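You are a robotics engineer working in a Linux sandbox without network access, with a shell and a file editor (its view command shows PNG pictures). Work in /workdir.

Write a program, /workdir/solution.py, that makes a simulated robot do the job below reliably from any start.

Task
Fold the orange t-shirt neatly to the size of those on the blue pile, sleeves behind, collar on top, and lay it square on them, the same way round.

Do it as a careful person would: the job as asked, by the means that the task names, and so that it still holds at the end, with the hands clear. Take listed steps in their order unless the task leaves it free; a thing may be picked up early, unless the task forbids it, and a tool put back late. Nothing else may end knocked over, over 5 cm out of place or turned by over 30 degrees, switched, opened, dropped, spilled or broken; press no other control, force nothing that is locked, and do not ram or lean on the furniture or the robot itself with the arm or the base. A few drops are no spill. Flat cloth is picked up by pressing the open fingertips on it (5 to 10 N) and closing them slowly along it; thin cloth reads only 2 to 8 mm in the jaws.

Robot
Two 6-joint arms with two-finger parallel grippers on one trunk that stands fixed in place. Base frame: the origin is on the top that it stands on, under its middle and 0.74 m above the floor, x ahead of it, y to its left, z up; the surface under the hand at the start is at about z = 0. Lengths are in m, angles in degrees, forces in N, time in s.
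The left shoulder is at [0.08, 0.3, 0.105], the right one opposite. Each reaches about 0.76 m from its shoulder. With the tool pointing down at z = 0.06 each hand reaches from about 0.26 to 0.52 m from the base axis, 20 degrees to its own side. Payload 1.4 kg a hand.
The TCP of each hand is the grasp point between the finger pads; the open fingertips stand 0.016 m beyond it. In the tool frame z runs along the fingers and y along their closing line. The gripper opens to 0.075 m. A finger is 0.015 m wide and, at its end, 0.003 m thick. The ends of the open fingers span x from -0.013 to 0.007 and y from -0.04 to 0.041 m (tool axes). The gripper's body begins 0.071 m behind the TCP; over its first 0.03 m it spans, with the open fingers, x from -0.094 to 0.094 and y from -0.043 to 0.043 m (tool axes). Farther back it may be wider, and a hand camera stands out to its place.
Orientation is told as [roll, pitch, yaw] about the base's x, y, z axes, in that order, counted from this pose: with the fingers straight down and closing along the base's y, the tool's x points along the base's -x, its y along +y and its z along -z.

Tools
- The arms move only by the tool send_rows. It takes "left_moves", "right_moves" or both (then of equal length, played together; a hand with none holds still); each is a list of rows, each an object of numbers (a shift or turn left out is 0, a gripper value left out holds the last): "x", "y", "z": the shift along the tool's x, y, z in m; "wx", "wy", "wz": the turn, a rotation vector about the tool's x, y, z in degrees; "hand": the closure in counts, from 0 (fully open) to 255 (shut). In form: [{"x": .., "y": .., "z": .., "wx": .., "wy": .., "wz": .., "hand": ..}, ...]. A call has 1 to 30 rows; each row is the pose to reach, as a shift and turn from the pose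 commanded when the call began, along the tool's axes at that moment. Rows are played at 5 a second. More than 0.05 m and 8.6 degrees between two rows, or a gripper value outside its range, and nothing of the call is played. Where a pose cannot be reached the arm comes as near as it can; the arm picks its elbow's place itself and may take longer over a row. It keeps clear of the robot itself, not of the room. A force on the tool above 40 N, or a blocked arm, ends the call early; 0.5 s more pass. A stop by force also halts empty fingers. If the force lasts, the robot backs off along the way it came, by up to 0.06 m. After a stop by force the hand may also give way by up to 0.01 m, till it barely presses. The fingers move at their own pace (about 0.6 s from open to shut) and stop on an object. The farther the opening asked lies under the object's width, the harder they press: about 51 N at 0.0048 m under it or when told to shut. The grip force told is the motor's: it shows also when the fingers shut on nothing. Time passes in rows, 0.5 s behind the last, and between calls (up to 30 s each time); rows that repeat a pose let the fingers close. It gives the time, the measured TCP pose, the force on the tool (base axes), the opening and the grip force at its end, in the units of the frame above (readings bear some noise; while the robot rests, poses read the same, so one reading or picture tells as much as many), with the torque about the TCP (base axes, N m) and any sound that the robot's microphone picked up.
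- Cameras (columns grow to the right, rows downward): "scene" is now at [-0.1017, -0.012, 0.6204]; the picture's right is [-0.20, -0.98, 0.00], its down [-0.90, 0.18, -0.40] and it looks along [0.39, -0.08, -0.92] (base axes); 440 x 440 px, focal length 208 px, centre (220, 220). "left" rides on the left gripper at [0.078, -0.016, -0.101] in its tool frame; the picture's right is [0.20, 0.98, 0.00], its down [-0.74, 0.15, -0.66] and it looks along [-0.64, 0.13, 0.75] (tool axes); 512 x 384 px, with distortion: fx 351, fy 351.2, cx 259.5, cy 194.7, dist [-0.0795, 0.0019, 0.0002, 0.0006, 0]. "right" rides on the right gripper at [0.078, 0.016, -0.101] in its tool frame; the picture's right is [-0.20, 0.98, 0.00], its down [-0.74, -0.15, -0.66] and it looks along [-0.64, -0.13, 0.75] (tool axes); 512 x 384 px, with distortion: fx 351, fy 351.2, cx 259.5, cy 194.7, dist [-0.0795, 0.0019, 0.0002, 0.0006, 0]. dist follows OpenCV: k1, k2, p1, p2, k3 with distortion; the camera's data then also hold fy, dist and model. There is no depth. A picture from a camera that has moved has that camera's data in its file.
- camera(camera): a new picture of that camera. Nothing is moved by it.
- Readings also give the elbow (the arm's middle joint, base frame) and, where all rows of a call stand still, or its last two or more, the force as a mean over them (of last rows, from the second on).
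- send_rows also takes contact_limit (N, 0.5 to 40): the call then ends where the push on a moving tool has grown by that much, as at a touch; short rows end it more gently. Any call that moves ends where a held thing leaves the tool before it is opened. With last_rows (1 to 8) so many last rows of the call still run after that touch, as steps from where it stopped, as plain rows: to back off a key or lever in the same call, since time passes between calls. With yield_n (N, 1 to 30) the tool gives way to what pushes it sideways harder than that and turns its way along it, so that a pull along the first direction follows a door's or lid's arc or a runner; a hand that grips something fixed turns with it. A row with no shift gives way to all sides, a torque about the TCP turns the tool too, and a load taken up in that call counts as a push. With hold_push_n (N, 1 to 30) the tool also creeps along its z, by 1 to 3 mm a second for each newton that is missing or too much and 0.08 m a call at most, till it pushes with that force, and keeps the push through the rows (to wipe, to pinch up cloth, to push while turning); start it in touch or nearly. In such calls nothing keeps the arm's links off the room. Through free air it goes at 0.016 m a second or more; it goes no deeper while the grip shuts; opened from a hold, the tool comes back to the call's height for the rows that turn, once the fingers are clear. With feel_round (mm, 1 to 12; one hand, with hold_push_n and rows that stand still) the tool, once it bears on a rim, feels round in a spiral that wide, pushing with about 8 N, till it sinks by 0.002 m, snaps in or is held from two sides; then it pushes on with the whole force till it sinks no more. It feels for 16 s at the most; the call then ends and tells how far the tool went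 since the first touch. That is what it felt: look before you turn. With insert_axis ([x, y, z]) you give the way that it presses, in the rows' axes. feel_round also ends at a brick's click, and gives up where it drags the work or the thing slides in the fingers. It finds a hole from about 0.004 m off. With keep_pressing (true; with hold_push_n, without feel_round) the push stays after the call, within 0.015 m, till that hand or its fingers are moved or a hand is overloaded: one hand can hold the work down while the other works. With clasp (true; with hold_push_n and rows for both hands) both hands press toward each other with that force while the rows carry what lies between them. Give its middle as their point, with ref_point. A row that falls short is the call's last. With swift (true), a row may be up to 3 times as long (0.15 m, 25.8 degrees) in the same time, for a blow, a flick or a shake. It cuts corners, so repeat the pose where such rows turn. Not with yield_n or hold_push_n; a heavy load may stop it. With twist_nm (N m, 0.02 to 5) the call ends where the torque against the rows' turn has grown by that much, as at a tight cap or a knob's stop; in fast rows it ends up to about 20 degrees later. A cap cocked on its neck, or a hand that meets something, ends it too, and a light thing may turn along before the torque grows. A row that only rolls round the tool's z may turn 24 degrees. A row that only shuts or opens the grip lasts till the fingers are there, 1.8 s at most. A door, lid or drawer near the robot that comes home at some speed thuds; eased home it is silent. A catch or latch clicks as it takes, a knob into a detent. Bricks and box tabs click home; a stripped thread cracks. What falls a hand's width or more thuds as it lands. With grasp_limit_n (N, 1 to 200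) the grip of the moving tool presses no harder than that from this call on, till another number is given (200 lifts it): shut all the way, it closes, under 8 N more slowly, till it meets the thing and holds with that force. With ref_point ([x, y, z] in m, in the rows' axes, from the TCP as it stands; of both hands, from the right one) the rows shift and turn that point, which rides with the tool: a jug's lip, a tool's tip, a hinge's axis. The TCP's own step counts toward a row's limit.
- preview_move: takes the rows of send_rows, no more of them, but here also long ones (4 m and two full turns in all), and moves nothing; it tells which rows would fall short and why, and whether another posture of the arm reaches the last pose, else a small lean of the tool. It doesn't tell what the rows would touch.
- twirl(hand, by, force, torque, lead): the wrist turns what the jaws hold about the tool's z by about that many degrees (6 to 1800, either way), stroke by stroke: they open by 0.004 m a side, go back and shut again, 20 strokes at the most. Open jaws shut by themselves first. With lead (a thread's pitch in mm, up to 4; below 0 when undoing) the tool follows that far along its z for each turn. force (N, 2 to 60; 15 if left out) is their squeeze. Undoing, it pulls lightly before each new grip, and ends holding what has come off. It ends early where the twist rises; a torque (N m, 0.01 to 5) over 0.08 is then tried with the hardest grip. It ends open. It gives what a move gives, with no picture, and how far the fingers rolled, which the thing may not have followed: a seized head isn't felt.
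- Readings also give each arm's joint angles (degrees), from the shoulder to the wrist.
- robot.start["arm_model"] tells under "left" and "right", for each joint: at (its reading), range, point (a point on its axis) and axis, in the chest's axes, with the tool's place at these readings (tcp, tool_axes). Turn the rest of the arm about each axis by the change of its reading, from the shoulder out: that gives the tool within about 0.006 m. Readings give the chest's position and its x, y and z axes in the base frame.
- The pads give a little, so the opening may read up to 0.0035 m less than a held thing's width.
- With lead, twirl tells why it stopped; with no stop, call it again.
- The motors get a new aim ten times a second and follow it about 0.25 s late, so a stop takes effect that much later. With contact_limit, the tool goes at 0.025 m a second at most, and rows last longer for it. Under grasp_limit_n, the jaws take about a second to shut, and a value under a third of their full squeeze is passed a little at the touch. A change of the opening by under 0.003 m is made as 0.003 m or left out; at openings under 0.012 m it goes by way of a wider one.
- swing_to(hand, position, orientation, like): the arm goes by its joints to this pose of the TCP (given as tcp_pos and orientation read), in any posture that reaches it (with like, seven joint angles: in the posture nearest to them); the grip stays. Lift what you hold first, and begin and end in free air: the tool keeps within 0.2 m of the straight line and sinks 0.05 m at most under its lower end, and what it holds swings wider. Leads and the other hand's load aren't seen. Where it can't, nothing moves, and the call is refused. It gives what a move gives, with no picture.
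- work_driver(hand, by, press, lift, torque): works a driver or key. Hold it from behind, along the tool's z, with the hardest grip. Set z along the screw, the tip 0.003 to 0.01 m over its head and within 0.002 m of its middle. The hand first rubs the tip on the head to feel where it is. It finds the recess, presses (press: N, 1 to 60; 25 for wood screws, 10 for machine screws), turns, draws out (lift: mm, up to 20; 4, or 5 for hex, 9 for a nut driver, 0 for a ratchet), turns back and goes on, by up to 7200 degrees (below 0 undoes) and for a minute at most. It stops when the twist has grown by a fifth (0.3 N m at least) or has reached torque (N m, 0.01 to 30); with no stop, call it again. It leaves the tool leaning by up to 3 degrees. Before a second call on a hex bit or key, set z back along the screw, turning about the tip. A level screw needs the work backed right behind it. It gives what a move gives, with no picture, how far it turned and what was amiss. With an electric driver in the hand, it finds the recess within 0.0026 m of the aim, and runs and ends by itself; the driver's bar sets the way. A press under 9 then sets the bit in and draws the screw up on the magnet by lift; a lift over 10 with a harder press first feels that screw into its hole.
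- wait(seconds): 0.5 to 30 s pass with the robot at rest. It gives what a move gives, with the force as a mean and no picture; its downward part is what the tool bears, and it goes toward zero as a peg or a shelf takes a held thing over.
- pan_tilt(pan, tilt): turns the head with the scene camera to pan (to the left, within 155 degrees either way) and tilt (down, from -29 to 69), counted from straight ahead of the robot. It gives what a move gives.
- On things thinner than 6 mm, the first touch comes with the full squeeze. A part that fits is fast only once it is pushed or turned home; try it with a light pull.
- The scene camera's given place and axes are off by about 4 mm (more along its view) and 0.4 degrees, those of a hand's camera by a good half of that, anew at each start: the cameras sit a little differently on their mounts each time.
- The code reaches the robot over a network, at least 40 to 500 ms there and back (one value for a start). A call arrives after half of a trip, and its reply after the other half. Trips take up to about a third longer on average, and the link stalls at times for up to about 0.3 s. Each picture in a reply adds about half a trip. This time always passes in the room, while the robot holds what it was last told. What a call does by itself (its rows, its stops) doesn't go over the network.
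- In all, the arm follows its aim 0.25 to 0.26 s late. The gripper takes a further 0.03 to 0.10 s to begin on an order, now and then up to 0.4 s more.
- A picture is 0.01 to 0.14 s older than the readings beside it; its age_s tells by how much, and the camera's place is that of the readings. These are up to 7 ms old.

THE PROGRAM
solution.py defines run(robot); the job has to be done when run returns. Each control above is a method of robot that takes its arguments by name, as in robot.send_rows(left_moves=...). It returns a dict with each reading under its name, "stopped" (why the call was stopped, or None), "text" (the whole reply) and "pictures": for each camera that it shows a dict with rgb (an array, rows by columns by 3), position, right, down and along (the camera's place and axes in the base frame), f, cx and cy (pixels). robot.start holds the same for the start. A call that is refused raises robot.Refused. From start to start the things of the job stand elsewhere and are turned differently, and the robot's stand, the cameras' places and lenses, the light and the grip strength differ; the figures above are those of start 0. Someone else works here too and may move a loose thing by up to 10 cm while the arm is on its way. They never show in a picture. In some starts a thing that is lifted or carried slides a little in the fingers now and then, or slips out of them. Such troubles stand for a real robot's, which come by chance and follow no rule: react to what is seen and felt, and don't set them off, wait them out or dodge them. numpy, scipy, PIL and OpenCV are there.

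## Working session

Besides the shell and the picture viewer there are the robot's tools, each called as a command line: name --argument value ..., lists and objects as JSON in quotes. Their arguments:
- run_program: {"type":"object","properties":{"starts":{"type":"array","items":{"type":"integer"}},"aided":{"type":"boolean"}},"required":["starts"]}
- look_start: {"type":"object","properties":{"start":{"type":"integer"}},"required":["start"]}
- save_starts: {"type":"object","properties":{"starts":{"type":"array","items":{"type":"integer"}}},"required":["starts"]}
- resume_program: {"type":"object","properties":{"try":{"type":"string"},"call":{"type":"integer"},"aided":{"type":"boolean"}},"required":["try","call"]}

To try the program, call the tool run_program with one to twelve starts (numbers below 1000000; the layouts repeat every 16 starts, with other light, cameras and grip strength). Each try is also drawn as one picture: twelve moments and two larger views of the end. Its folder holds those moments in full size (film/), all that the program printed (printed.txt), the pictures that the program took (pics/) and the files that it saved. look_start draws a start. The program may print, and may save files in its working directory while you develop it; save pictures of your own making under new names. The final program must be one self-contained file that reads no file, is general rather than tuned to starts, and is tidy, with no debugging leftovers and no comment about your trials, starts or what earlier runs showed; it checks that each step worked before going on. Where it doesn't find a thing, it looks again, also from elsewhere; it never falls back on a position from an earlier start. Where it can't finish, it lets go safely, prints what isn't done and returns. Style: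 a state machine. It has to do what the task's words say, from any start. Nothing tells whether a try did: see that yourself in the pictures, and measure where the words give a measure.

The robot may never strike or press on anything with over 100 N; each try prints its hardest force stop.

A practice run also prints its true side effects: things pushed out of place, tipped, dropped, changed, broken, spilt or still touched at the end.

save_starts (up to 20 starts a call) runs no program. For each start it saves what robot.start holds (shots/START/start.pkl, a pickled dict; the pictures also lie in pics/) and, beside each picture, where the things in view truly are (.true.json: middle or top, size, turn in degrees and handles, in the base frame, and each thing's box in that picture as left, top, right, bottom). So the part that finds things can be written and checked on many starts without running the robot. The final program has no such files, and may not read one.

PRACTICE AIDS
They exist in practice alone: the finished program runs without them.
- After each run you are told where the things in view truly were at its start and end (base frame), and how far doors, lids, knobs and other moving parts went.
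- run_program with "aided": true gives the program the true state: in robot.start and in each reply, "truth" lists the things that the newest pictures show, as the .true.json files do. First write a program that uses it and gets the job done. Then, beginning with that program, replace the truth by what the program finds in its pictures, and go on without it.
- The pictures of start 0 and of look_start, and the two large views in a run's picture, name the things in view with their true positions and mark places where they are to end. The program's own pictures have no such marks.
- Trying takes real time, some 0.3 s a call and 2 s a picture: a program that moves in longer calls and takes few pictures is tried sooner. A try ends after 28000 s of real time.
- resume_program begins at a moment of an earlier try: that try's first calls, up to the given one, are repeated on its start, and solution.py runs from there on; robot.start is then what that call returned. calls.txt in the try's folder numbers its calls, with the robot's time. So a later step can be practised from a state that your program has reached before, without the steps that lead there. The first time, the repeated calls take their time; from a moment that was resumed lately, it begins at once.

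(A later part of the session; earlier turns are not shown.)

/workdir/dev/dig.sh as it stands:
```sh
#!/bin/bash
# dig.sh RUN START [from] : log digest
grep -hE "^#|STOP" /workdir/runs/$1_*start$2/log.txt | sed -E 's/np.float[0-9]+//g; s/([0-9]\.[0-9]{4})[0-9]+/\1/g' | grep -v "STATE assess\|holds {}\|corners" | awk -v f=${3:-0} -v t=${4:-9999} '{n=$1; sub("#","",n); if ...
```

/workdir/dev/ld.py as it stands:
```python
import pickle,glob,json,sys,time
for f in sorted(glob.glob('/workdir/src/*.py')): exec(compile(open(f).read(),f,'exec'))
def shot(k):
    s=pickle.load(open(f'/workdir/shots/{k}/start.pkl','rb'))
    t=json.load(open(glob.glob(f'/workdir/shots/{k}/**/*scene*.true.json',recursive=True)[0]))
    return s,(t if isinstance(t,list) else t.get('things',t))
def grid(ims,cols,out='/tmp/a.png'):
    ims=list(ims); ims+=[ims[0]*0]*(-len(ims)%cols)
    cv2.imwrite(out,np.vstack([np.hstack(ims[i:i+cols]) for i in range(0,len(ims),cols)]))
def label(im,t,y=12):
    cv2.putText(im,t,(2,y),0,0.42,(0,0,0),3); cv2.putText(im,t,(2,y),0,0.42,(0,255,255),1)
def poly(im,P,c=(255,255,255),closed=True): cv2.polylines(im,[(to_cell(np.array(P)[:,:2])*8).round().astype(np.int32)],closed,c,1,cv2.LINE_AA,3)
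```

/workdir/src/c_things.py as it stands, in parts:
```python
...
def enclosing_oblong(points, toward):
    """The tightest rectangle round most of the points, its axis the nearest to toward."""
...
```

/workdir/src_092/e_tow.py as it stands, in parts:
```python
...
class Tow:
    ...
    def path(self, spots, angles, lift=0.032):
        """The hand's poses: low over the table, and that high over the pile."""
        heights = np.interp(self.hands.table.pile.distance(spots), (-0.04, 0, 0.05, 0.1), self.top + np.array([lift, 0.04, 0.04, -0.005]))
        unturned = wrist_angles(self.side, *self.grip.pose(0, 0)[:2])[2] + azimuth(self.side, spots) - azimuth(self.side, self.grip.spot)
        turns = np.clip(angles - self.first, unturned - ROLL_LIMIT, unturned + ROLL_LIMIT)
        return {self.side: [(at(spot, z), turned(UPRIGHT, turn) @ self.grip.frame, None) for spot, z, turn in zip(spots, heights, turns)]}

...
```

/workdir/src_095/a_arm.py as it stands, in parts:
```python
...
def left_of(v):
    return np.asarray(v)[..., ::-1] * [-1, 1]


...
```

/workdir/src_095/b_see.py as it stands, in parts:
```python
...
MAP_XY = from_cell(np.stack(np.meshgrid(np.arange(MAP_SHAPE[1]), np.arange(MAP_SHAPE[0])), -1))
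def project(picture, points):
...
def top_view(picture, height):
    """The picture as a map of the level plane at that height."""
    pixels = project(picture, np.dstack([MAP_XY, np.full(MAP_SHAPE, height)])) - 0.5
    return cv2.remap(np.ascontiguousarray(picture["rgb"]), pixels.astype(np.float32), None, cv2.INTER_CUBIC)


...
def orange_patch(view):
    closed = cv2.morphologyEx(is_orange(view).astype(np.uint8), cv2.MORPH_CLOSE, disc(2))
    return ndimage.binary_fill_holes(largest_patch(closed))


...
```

View /tmp/a.png

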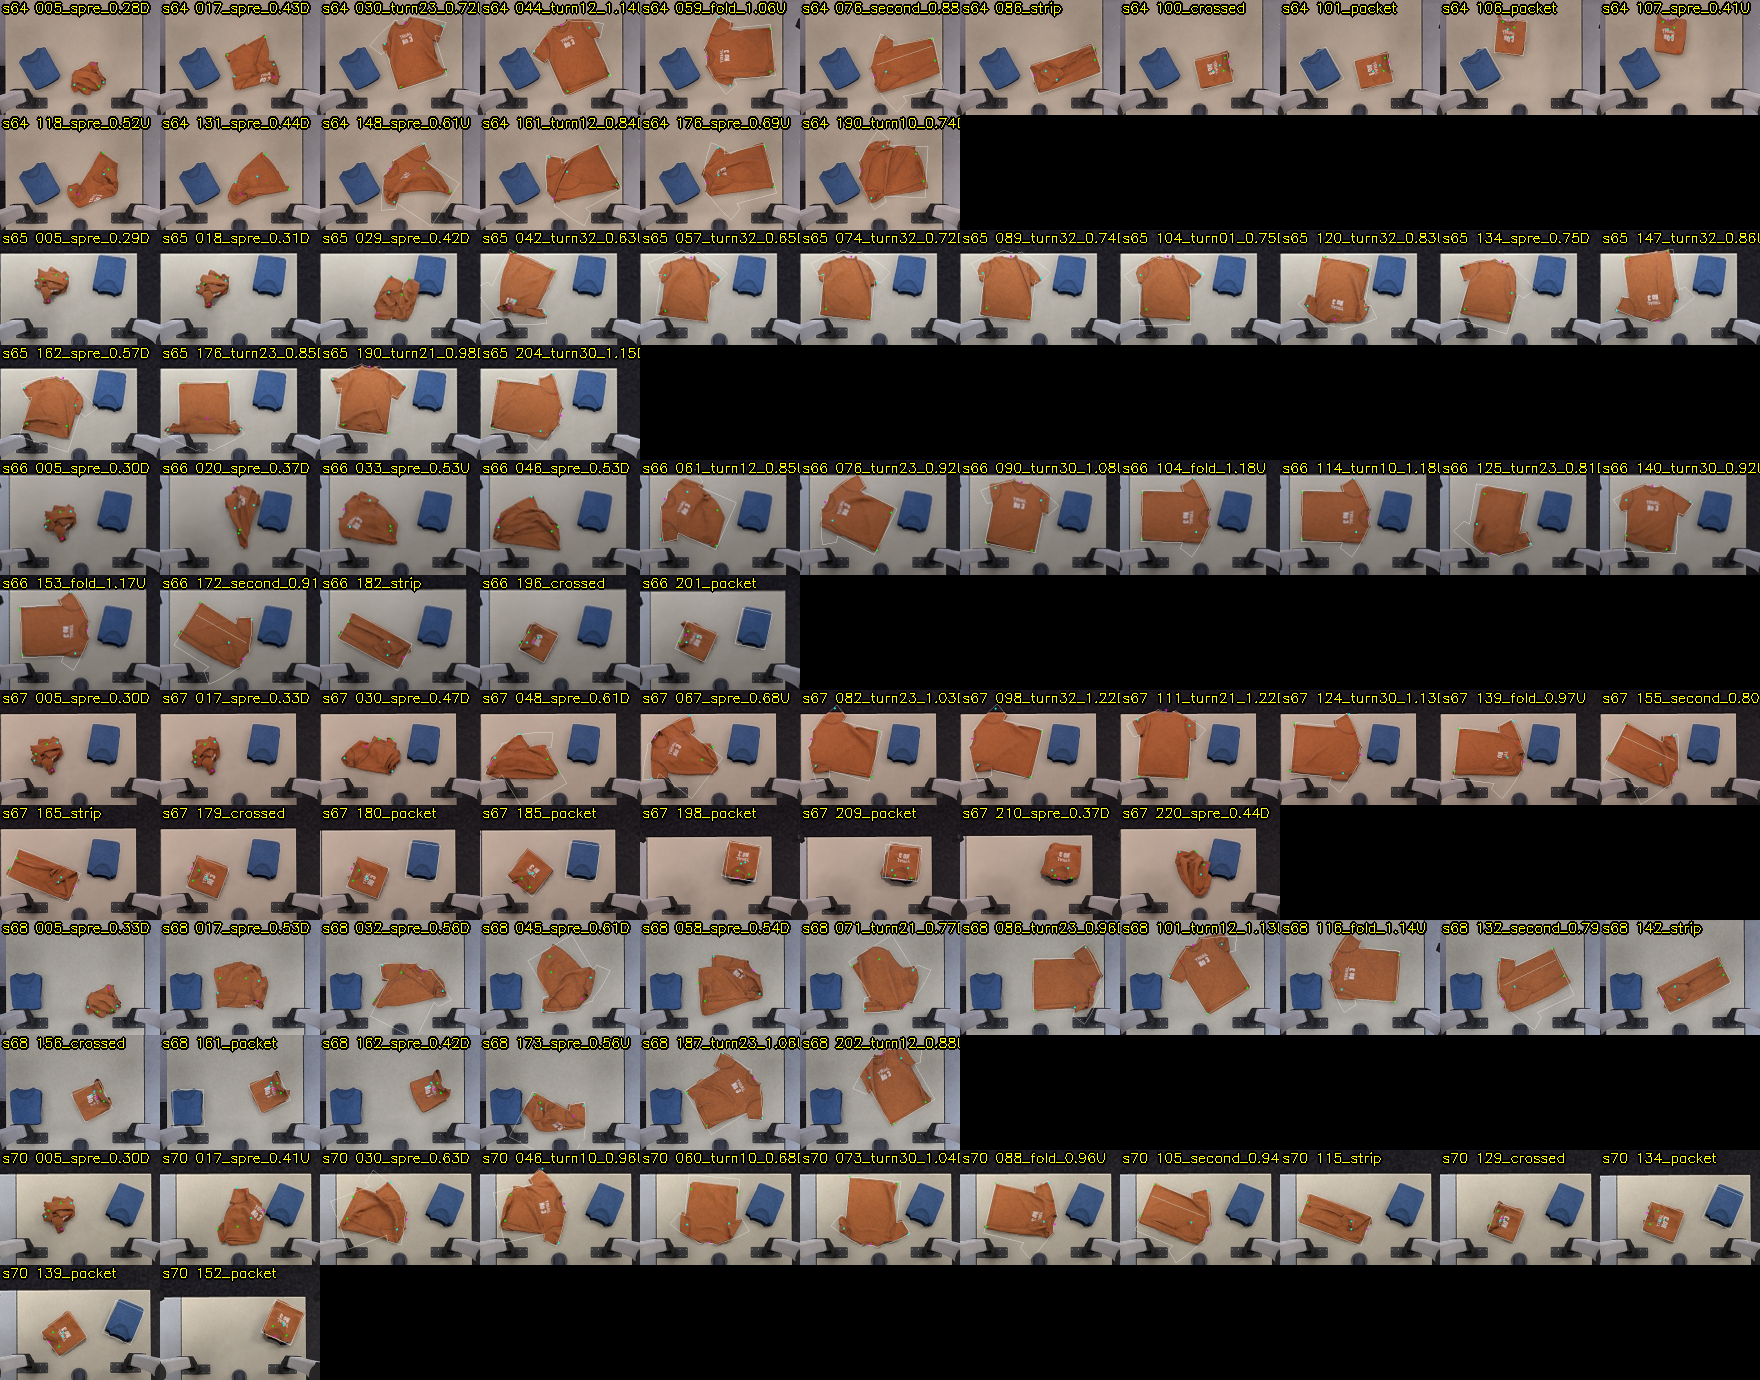

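```bash
cd /workdir; python3 dev/sheet.py 096 t 160 72 73 74 75 77 79; for s in 64 65 66 67 68 70 72 73 74 75 77 79; do echo "== $s"; dev/dig.sh 096 $s | grep -E "FOLD1|STRIP|CROSSED|PACKET|CARRY|SEEN|TRUE|TROUBLE" | sed -E 's/ \(carry.*//' | cut -c1-150; done
```

```text
== 64
#76 t154 FOLD1 fit 0.88 edge [0.112 0.069] sleeve -0.239 0.130 hem -0.157 0.411
#86 t172 STRIP [ 0.267 -0.161] 109.0 0.419 x 0.184 fill 0.99 over 0.011
#100 t196 CROSSED 0.212 x 0.185 fill 0.99 over 0.009
#101 t196 PACKET 0.211 x 0.185 fill 1.00 over 0.008 print True miss 0.508 off [0.166 0.283] turn -106
#101 t196 CARRY left [0.48 0.06] 170.0 z [0.15  0.11  0.172] cost 2.7
#106 t210 PACKET 0.212 x 0.184 fill 0.97 over 0.019 print True miss 0.347 off [-0.093  0.262] turn -35
== 65
#12 t36 TROUBLE a move ended early: stopped in row 11 (left hand): the held thing left the tool; the commanded pose is now the measured one
== 66
#13 t44 TROUBLE a move ended early: stopped in row 9 (right hand): the held thing left the tool; the commanded pose is now the measured one
#109 t246 TROUBLE a move ended early: stopped in row 5 (left hand): the force on the tool passed its limit at 40 N (the readings are from after the st
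#172 t376 FOLD1 fit 0.91 edge [0.089 0.107] sleeve -0.244 0.108 hem -0.152 0.431
#182 t395 STRIP [0.285 0.155] -118.0 0.423 x 0.187 fill 0.99 over 0.012
#196 t421 CROSSED 0.176 x 0.189 fill 0.99 over 0.008
#201 t432 PACKET 0.204 x 0.190 fill 0.92 over 0.019 print True miss 0.551 off [-0.15   0.337] turn -102
== 67
#11 t31 TROUBLE a move ended early: stopped in row 5 (left hand): the force on the tool passed its limit at 40 N (the readings are from after the stop
#94 t160 TROUBLE the fingers keep closing on nothing
#155 t257 FOLD1 fit 0.80 edge [0.093 0.111] sleeve -0.233 0.136 hem -0.161 0.431
#165 t271 STRIP [0.261 0.227] -112.0 0.415 x 0.195 fill 0.99 over 0.013
#179 t292 CROSSED 0.210 x 0.204 fill 0.99 over 0.010
#180 t292 PACKET 0.209 x 0.203 fill 1.00 over 0.011 print True miss 0.546 off [-0.148  0.327] turn -103
#180 t292 CARRY left [0.28 0.18] -38.0 z [0.15  0.11  0.172] cost 2.3
#185 t303 PACKET 0.220 x 0.204 fill 0.98 over 0.007 print True miss 0.378 off [-0.116  0.316] turn -30
#185 t303 CARRY 0 [0.276 0.187] -38.0 z [0.15  0.11  0.172] cost 0.8
#193 t319 SEEN [-0.019  0.006] -3
#193 t319 TRUE mid [-0.028  0.013] turn -5 size 0.166 x 0.211 neck [-0.128  0.026] top 0.084 pile [0.352, -0.151] 81.0
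#195 t322 SEEN [0.001 0.004] -2
#195 t322 TRUE mid [-0.005  0.009] turn -2 size 0.171 x 0.205 neck [-0.11   0.023] top 0.084 pile [0.352, -0.151] 81.0
#198 t326 PACKET 0.219 x 0.209 fill 0.98 over 0.011 print True miss 0.023 off [-0.001  0.008] turn -3
#198 t326 CARRY 0 [ 0.347 -0.134] -11.0 z [0.245 0.02  0.2  ] cost 84.3
#206 t343 SEEN [-0.003 -0.   ] -2
#206 t343 TRUE mid [-0.008  0.014] turn 4 size 0.170 x 0.205 neck [-0.118  0.01 ] top 0.083 pile [0.351, -0.152] 78.0
#209 t346 PACKET 0.208 x 0.223 fill 0.96 over 0.015 print True miss 0.022 off [-0.008  0.003] turn 2
== 68
#132 t241 FOLD1 fit 0.79 edge [0.097 0.092] sleeve -0.247 0.105 hem -0.161 0.431
#142 t257 STRIP [ 0.292 -0.086] 117.0 0.430 x 0.184 fill 1.00 over 0.012
#156 t280 CROSSED 0.191 x 0.191 fill 0.96 over 0.007
#161 t289 PACKET 0.199 x 0.190 fill 0.96 over 0.016 print True miss 0.658 off [-0.084  0.51 ] turn -66
== 70
#105 t198 FOLD1 fit 0.94 edge [0.098 0.106] sleeve -0.246 0.113 hem -0.160 0.424
#115 t215 STRIP [0.266 0.155] -111.0 0.417 x 0.194 fill 1.00 over 0.015
#129 t238 CROSSED 0.175 x 0.197 fill 0.99 over 0.008
#134 t247 PACKET 0.214 x 0.195 fill 0.99 over 0.008 print True miss 0.508 off [-0.23   0.312] turn -87
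#134 t247 CARRY left [0.26 0.1 ] -43.0 z [0.15  0.11  0.172] cost 2.1
#139 t259 PACKET 0.217 x 0.194 fill 0.99 over 0.009 print True miss 0.379 off [-0.214  0.313] turn -30
#139 t259 CARRY 0 [0.267 0.101] -53.0 z [0.15  0.11  0.172] cost 0.8
#147 t276 SEEN [-0.015  0.001] -3
#147 t276 TRUE mid [-0.031  0.002] turn -1 size 0.177 x 0.193 neck [-0.122  0.02 ] top 0.09 pile [0.352, -0.287] 64.0
#149 t279 SEEN [-0.001  0.001] -2
#149 t279 TRUE mid [-0.015  0.002] turn 2 size 0.179 x 0.192 neck [-0.114  0.015] top 0.087 pile [0.352, -0.287] 63.0
#152 t283 PACKET 0.221 x 0.203 fill 0.98 over 0.010 print True miss 0.011 off [-0.002  0.002] turn -2
== 72
#78 t137 TROUBLE a move ended early: stopped in row 4 (right hand): the force on the tool passed its limit at 40 N (the readings are from after the st
#157 t264 FOLD1 fit 0.90 edge [0.106 0.104] sleeve -0.244 0.111 hem -0.159 0.430
#167 t280 STRIP [0.239 0.237] -103.0 0.424 x 0.198 fill 0.99 over 0.009
#177 t296 TROUBLE the right hand cannot reach [0.119 0.243 0.056]
#183 t303 STRIP [0.248 0.228] -105.0 0.409 x 0.204 fill 0.99 over 0.014
#193 t319 TROUBLE the right hand cannot reach [0.13  0.249 0.056]
#199 t326 STRIP [0.248 0.227] -105.0 0.412 x 0.206 fill 0.98 over 0.014
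#204 t333 TROUBLE a move ended early: it fell short
== 73
#90 t174 FOLD1 fit 0.86 edge [0.1   0.091] sleeve -0.245 0.108 hem -0.160 0.432
#100 t191 STRIP [0.249 0.21 ] -103.0 0.425 x 0.183 fill 0.99 over 0.013
#114 t216 CROSSED 0.185 x 0.190 fill 1.00 over 0.008
#119 t224 PACKET 0.207 x 0.191 fill 0.96 over 0.016 print True miss 0.601 off [-0.118  0.398] turn -93
#119 t224 CARRY left [0.28 0.2 ] -37.0 z [0.15  0.11  0.172] cost 2.4
#124 t237 PACKET 0.200 x 0.190 fill 0.98 over 0.009 print True miss 0.413 off [-0.095  0.355] turn -28
#208 t386 FOLD1 fit 0.89 edge [0.098 0.092] sleeve -0.241 0.108 hem -0.160 0.430
#218 t403 STRIP [0.251 0.211] -103.0 0.422 x 0.189 fill 0.99 over 0.009
#233 t428 CROSSED 0.205 x 0.194 fill 0.98 over 0.015
#238 t437 PACKET 0.207 x 0.193 fill 0.98 over 0.013 print True miss 0.522 off [-0.11   0.317] turn -94
#238 t437 CARRY left [0.28 0.16] -37.0 z [0.15  0.11  0.172] cost 2.3
#243 t448 PACKET 0.209 x 0.192 fill 0.99 over 0.011 print True miss 0.378 off [-0.09   0.316] turn -29
#243 t448 CARRY 0 [0.27  0.167] -37.0 z [0.15  0.11  0.172] cost 0.8
#251 t465 SEEN [-0.011  0.009] 1
#251 t465 TRUE mid [-0.029  0.012] turn -1 size 0.177 x 0.184 neck [-0.115  0.021] top 0.086 pile [0.326, -0.16] 81.0
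#253 t468 SEEN [0.001 0.002] 0
#253 t468 TRUE mid [-0.013  0.005] turn -2 size 0.174 x 0.183 neck [-0.097  0.013] top 0.087 pile [0.326, -0.16] 81.0
#256 t473 PACKET 0.208 x 0.201 fill 0.98 over 0.004 print True miss 0.013 off [0.002 0.003] turn -1
== 74
#101 t173 FOLD1 fit 0.90 edge [0.089 0.1  ] sleeve -0.243 0.114 hem -0.156 0.421
#111 t188 STRIP [0.267 0.193] -106.0 0.421 x 0.194 fill 0.99 over 0.010
#126 t214 CROSSED 0.201 x 0.198 fill 0.99 over 0.012
#131 t223 PACKET 0.202 x 0.198 fill 0.99 over 0.015 print True miss 0.526 off [-0.074  0.309] turn -105
== 75
#79 t166 TROUBLE a move ended early: stopped in row 4 (right hand): the force on the tool passed its limit at 40 N (the readings are from after the st
#91 t186 TROUBLE a move ended early: stopped in row 4 (right hand): the held thing left the tool; the commanded pose is now the measured one
== 77
#55 t104 FOLD1 fit 0.88 edge [0.088 0.105] sleeve -0.245 0.109 hem -0.156 0.444
#65 t121 STRIP [0.232 0.176] -104.0 0.430 x 0.165 fill 0.95 over 0.015
#80 t170 CROSSED 0.203 x 0.174 fill 0.97 over 0.006
#85 t178 PACKET 0.204 x 0.174 fill 0.97 over 0.008 print True miss 0.581 off [0.034 0.358] turn -117
== 79
#139 t231 FOLD1 fit 0.88 edge [0.1   0.105] sleeve -0.241 0.120 hem -0.161 0.426
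#149 t246 STRIP [0.263 0.185] -106.0 0.425 x 0.197 fill 0.99 over 0.009
#163 t268 CROSSED 0.179 x 0.208 fill 1.00 over 0.006
#168 t276 PACKET 0.214 x 0.207 fill 0.98 over 0.010 print True miss 0.571 off [-0.044  0.339] turn -110
#168 t276 CARRY left [0.24 0.1 ] -51.0 z [0.15  0.11  0.172] cost 3.5
#173 t288 PACKET 0.221 x 0.206 fill 0.98 over 0.009 print True miss 0.393 off [-0.056  0.287] turn -47
#173 t288 CARRY 0 [0.233 0.097] -48.0 z [0.15  0.11  0.172] cost 1.8
#181 t304 SEEN [-0.029  0.008] 2
#181 t304 TRUE mid [-0.026  0.008] turn -1 size 0.174 x 0.206 neck [-0.13   0.022] top 0.083 pile [0.286, -0.184] 89.0
#183 t307 SEEN [0.    0.001] -1
#183 t307 TRUE mid [ 0.005 -0.001] turn -3 size 0.176 x 0.204 neck [-0.107  0.015] top 0.082 pile [0.286, -0.184] 89.0
#186 t311 PACKET 0.223 x 0.210 fill 0.97 over 0.006 print True miss 0.011 off [0.004 0.002] turn 0
```

View /tmp/a.png

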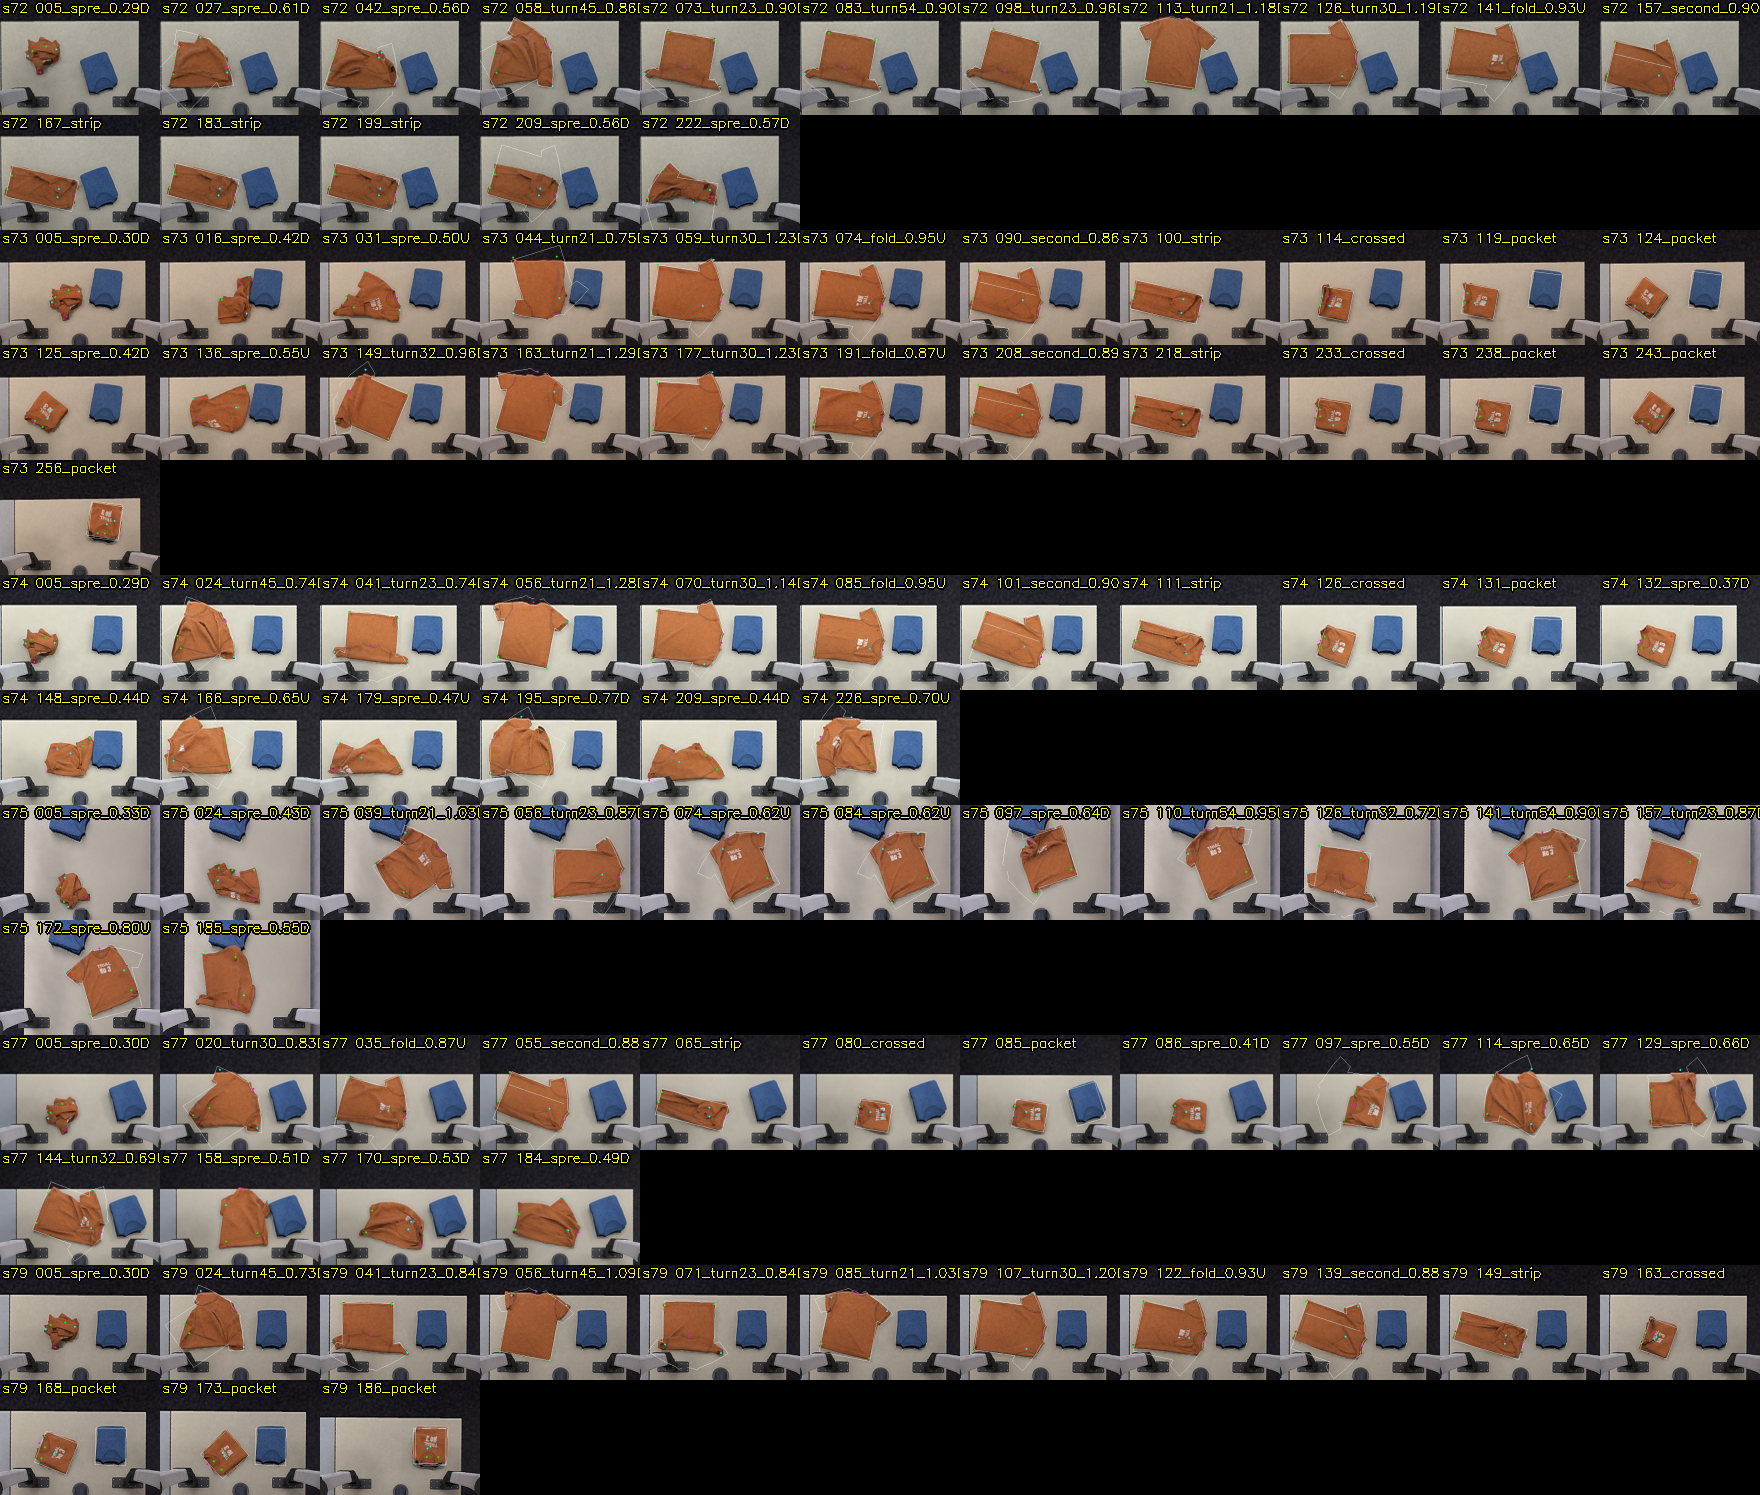

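```bash
cd /workdir; cat dev/big.py; cat dev/zz.py; ls runs/096_start70 runs/096_start70/film | tr '\n' ' '
```

```text
import sys,glob,cv2,numpy as np
# big.py W run:start:callprefix ...  : saved top views, larger
W=int(sys.argv[1]); ims=[]
for a in sys.argv[2:]:
    r,s,*ns=a.split(':')
    for n in ns:
        f=sorted(glob.glob(f'/workdir/runs/{r}_start{s}/t{int(n):03d}_*.jpg'))[-1]; im=cv2.imread(f)
        m=(im[...,2].astype(int)-im[...,0]>70); ys,xs=np.nonzero(m); cx,cy=int(np.median(xs)),int(np.median(ys))
        im=cv2.getRectSubPix(im,(310,260),(float(cx),float(cy))); im=cv2.resize(im,(W,W*26//31),interpolation=cv2.INTER_CUBIC)
        t=f's{s} '+f.split('/')[-1][1:-4]; cv2.putText(im,t,(2,12),0,0.45,(0,0,0),3); cv2.putText(im,t,(2,12),0,0.45,(0,255,255),1); ims.append(im)
c=min(len(ims),1780//W); ims+=[ims[0]*0]*(-len(ims)%c)
cv2.imwrite('/tmp/a.png',np.vstack([np.hstack(ims[i:i+c]) for i in range(0,len(ims),c)]))
# zz.py RUN_START [first] [size]: every picture of a run, zoomed on the shirt
exec(open('/workdir/dev/ld.py').read())
ims=[]; first=int(sys.argv[2]) if len(sys.argv)>2 else 0; S=int(sys.argv[3]) if len(sys.argv)>3 else 280
for f in sorted(glob.glob('/workdir/runs/'+sys.argv[1]+'/cam*.pkl')):
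    if int(f[-7:-4])<first: continue
    p=pickle.load(open(f,'rb'))['pic']; v=np.ascontiguousarray(p['rgb'][...,::-1])
    ys,xs=np.nonzero(largest_patch(is_orange(p['rgb'])))
    if len(ys)<10: continue
    c=((xs.min()+xs.max())/2,(ys.min()+ys.max())/2); s=int(max(np.ptp(xs),np.ptp(ys),70)*1.45)
    v=cv2.getRectSubPix(cv2.copyMakeBorder(v,300,300,300,300,0),(s,s),(c[0]+300,c[1]+300))
    if 'dist' in p and p['down'][2]>0: v=v[::-1,::-1]
    v=cv2.resize(v,(S,S),interpolation=cv2.INTER_CUBIC); label(v,f[-7:-4]+(' hand' if 'dist' in p else '')); ims.append(v)
grid(ims,1400//S)
runs/096_start70: calls.txt cam005.pkl cam017.pkl cam020.pkl cam021.pkl cam030.pkl cam033.pkl cam034.pkl cam046.pkl cam049.pkl cam050.pkl cam060.pkl cam063.pkl cam064.pkl cam073.pkl cam076.pkl cam077.pkl cam088.pkl cam091.pkl cam092.pkl cam105.pkl cam108.pkl cam109.pkl cam115.pkl cam117.pkl cam118.pkl cam122.pkl cam123.pkl cam129.pkl cam134.pkl cam139.pkl cam142.pkl cam143.pkl cam147.pkl cam149.pkl cam152.pkl film film.png log.txt pics printed.txt solution.py t005_spre_0.30D.jpg t017_spre_0.41U.jpg t030_spre_0.63D.jpg t046_turn10_0.96U.jpg t060_turn10_0.68D.jpg t073_turn30_1.04D.jpg t088_fold_0.96U.jpg t105_second_0.94.jpg t115_strip.jpg t129_crossed.jpg t134_packet.jpg t139_packet.jpg t152_packet.jpg  runs/096_start70/film: 00_0s.png 01_30s.png 02_46s.png 03_70s.png 04_92s.png 05_110s.png 06_139s.png 07_165s.png 08_198s.png 09_238s.png 10_276s.png 11_283s.png 
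```

View /workdir/runs/096_start70/film.png

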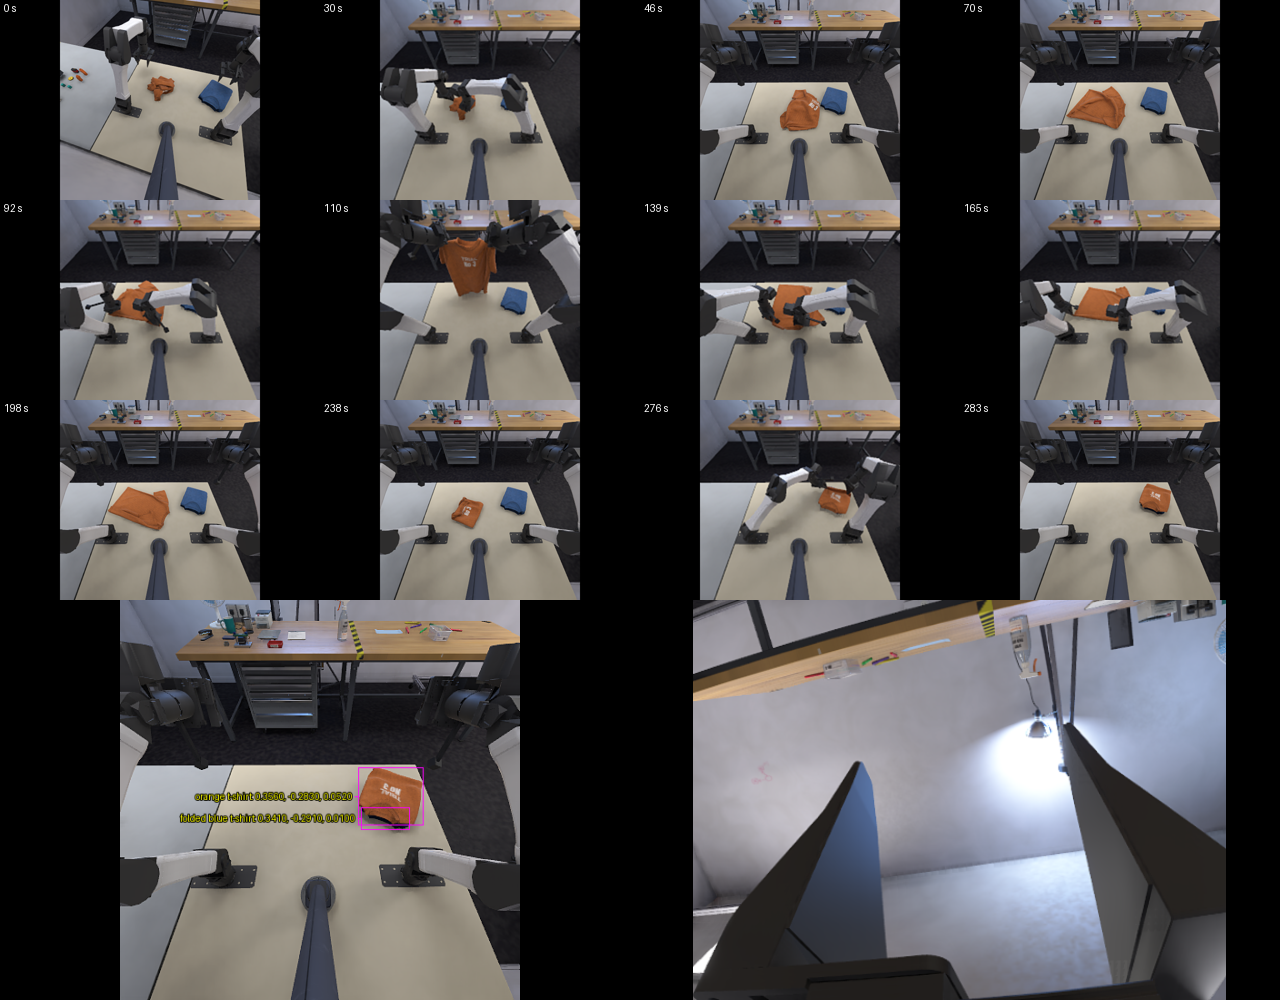

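```bash
cd /workdir; cat > dev/cx.py <<'EOF'
# cx.py RUN pattern size [starts]: packets turned collar down, from the scene pictures
exec(open('/workdir/dev/ld.py').read()); import re,os
run,pat,S=sys.argv[1],sys.argv[2],int(sys.argv[3]); ims=[]
ds=[d for r in run.split(',') for d in sorted(glob.glob(f'/workdir/runs/{r}_*'),key=lambda d:int(d.split('start')[1])) if len(sys.argv)<5 or d.split('start')[1] in sys.argv[4:]]
for d in ds:
    for f in sorted(glob.glob(d+'/t*.jpg')):
        b=os.path.basename(f)
        if not re.search(pat,b): continue
        c=pickle.load(open(d+'/cam%s.pkl'%b[1:4],'rb')); p=c['pic']; t=[x for x in c['truth'] or [] if 'orange' in x['name']]
        z=0.056 if t and t[0]['neck'][2]>0.038 and t[0]['own_corners'][0][2]>0.03 else 0.014
        m=orange_patch(top_view(p,z)); ctr=MAP_XY[m].mean(0)
        if t: oc=np.array(t[0]['own_corners'])[:,:2]; nk=np.array(t[0]['neck'])[:2]
        ax=enclosing_oblong(MAP_XY[m][::3],(nk-ctr if 'strip' in b else oc[:2].mean(0)-ctr) if t else [-1,0]).axis
        if 'strip' in b: ctr=ctr+0.09*ax
        g=np.linspace(-0.14,0.14,S); XY=ctr+g[:,None,None]*ax+g[None,:,None]*left_of(ax)
        px=project(p,np.dstack([XY,np.full((S,S),z)]))-0.5; im=cv2.remap(np.ascontiguousarray(p['rgb'][...,::-1]),px.astype(np.float32),None,cv2.INTER_LANCZOS4)
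        im=np.clip(im*(215/np.percentile(im[...,2],80)),0,255).astype(np.uint8)
        if t:
            for q,col in zip(list(oc)+[nk],[(0,255,0)]*2+[(255,255,0)]*2+[(255,0,255)]): cv2.circle(im,tuple(int(v) for v in (np.array([left_of(ax),ax])@(q-ctr)+0.14)/0.28*S),2,col,-1)
        label(im,'s%s %s'%(d.split('start')[1],b[1:-4])+(' nz%.0f top%.0f'%(1000*t[0]['neck'][2],1000*t[0]['top_z']) if t else '')); ims.append(im)
grid(ims,min(len(ims),1780//S))
EOF
python3 dev/cx.py 096 'strip|crossed' 218 64 66 67 68 70 73 74 77 79
```

```text
(no output)
```

View /tmp/a.png

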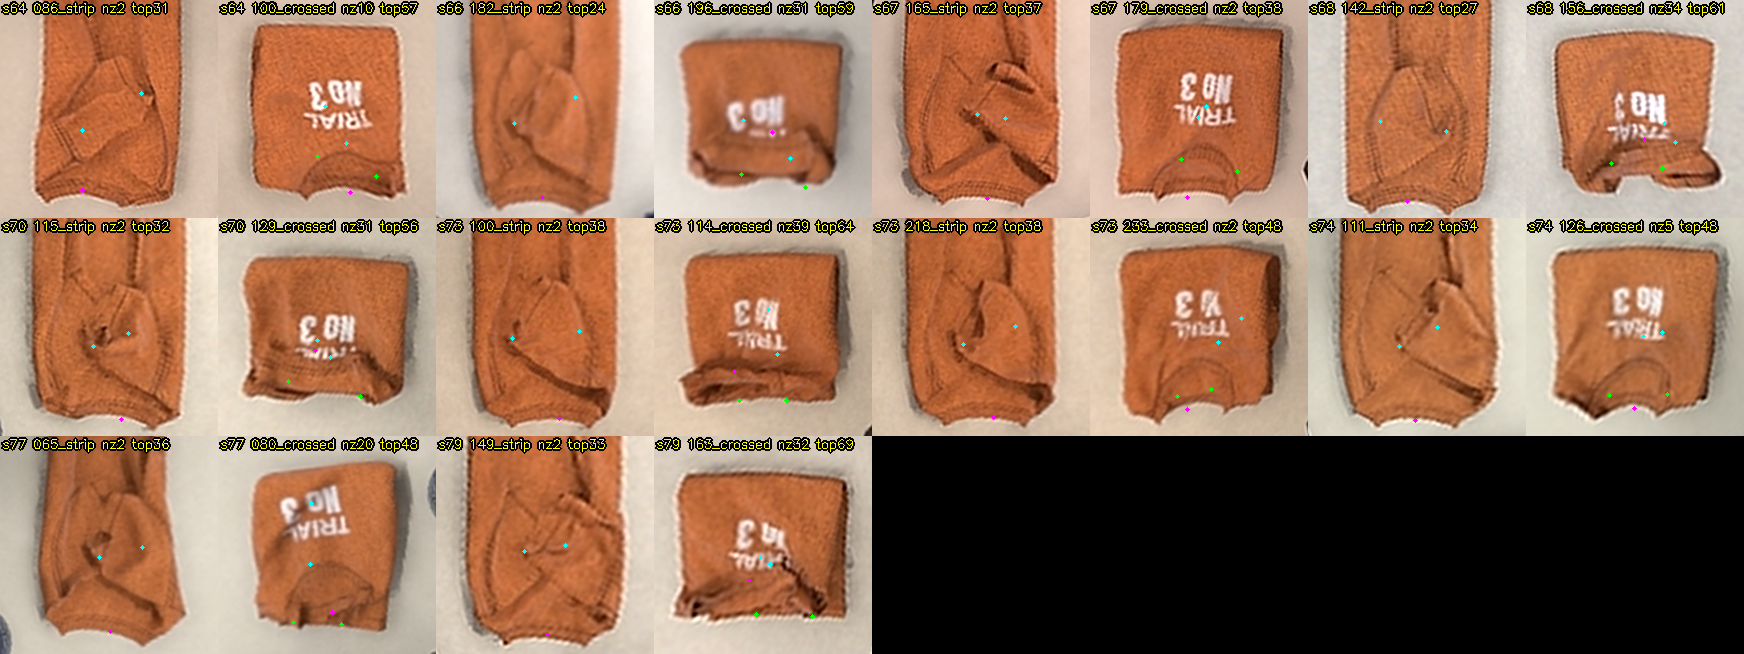

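```bash
cd /workdir; python3 dev/cx.py 096 'packet' 196 66 67 68 70 73 74 77 79; for a in 66:104:109 67:5:11 72:73:78 75:74:79; do IFS=: read s f t <<< $a; awk -v f=$f -v t=$t '{n=$1; sub("#","",n); if (n+0>f+1 && n+0<=t) print}' runs/096_start$s/log.txt | grep -v "camera\|STATE\|TROUBLE" | sed -E 's/ \| .*//; s/ STOP.*/ STOP/' | cut -c1-190; done
```

```text
  106 send_rows t242.8 w1038 L [0.4946, 0.3569, 0.0437] F[-12.8, -0.8, -3.7] w0.0481 g0 R [0.4471, -0.0169, 0.0456] F[-11.6, -6.6, -3.8] w0.0395 g0 n=2
#107 t243 shift left [0.012 0.014] fit 0.95 lag [-0.0016 -0.0002  0.0025] tilt 6
#108 t243 shift right [-0.002  0.008] fit 0.98 lag [0.0008 0.0001 0.0022] tilt 10
  109 send_rows t246.1 w1044 L [0.5066, 0.3719, 0.0227] F[8.6, 0.4, 2.3] w0.0481 g0 R [0.4489, -0.011, 0.0284] F[10.8, 7.5, 2.4] w0.0395 g0 n=5 STOP
  7 send_rows t23.5 w78 L [0.3401, 0.2974, 0.048] F[0.0, -0.3, 1.1] w0.0660 g0 R [0.29, 0.1059, 0.0505] F[-8.7, -11.6, -2.3] w0.0645 g0 n=2
  8 send_rows t25.1 w98 L [0.3406, 0.2975, 0.0199] F[-1.8, 0.3, 8.9] w0.0657 g0 R [0.291, 0.109, 0.0295] F[4.1, 5.2, 8.6] w0.0643 g0 n=5
#8 t25 touch {'left': ([-0.001, -0.0001, -0.0087], 8.9), 'right': ([-0.0008, -0.0038, -0.0178], 8.6)}
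  9 send_rows t28.1 w133 L [0.315, 0.2784, 0.0377] F[0.2, -1.3, -0.7] w0.0000 g35 R [0.297, 0.137, 0.0425] F[-8.0, -14.3, -3.5] w0.0018 g22 n=11
#9 t28 held {'left': 0.0, 'right': 0.0018}
  10 send_rows t29.4 w144 L [0.3396, 0.2971, 0.0465] F[-1.6, -1.7, -0.7] w0.0650 g0 n=1
  11 send_rows t30.9 w157 L [0.3367, 0.2919, 0.0206] F[-0.2, -0.2, 0.5] w0.0650 g0 n=5 STOP
  75 send_rows t135.4 w695 L [0.5108, 0.3258, 0.0446] F[8.0, 0.1, 0.5] w0.0479 g0 R [0.4543, 0.0355, 0.0451] F[-10.8, -8.1, -3.2] w0.0486 g0 n=2
#76 t135 shift left [-0.004 -0.004] fit 0.96 lag [-0.0022  0.0005  0.0016] tilt 6
#77 t135 shift right [0.002 0.014] fit 0.96 lag [-0.0005 -0.0031  0.0002] tilt 20
  78 send_rows t137.1 w700 L [0.4995, 0.3248, 0.0226] F[-2.3, -0.1, -0.8] w0.0479 g0 R [0.4578, 0.0433, 0.0263] F[12.5, 11.3, 3.5] w0.0486 g0 n=5 STOP
  76 send_rows t163.4 w762 L [0.41, 0.0592, 0.0458] F[-5.5, 4.3, -0.8] w0.0479 g0 R [0.5195, -0.2755, 0.046] F[-13.2, -0.6, -2.5] w0.0482 g0 n=2
#77 t163 shift left [0.006 0.01 ] fit 0.96 lag [0.0016 0.0018 0.0005] tilt 4
#78 t163 shift right [0.004 0.012] fit 0.97 lag [ 0.0003 -0.0004  0.    ] tilt 11
  79 send_rows t166.1 w767 L [0.4179, 0.0707, 0.0268] F[-1.3, 0.0, -1.3] w0.0479 g0 R [0.524, -0.2652, 0.0235] F[7.9, 0.6, 0.8] w0.0482 g0 n=5 STOP
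```

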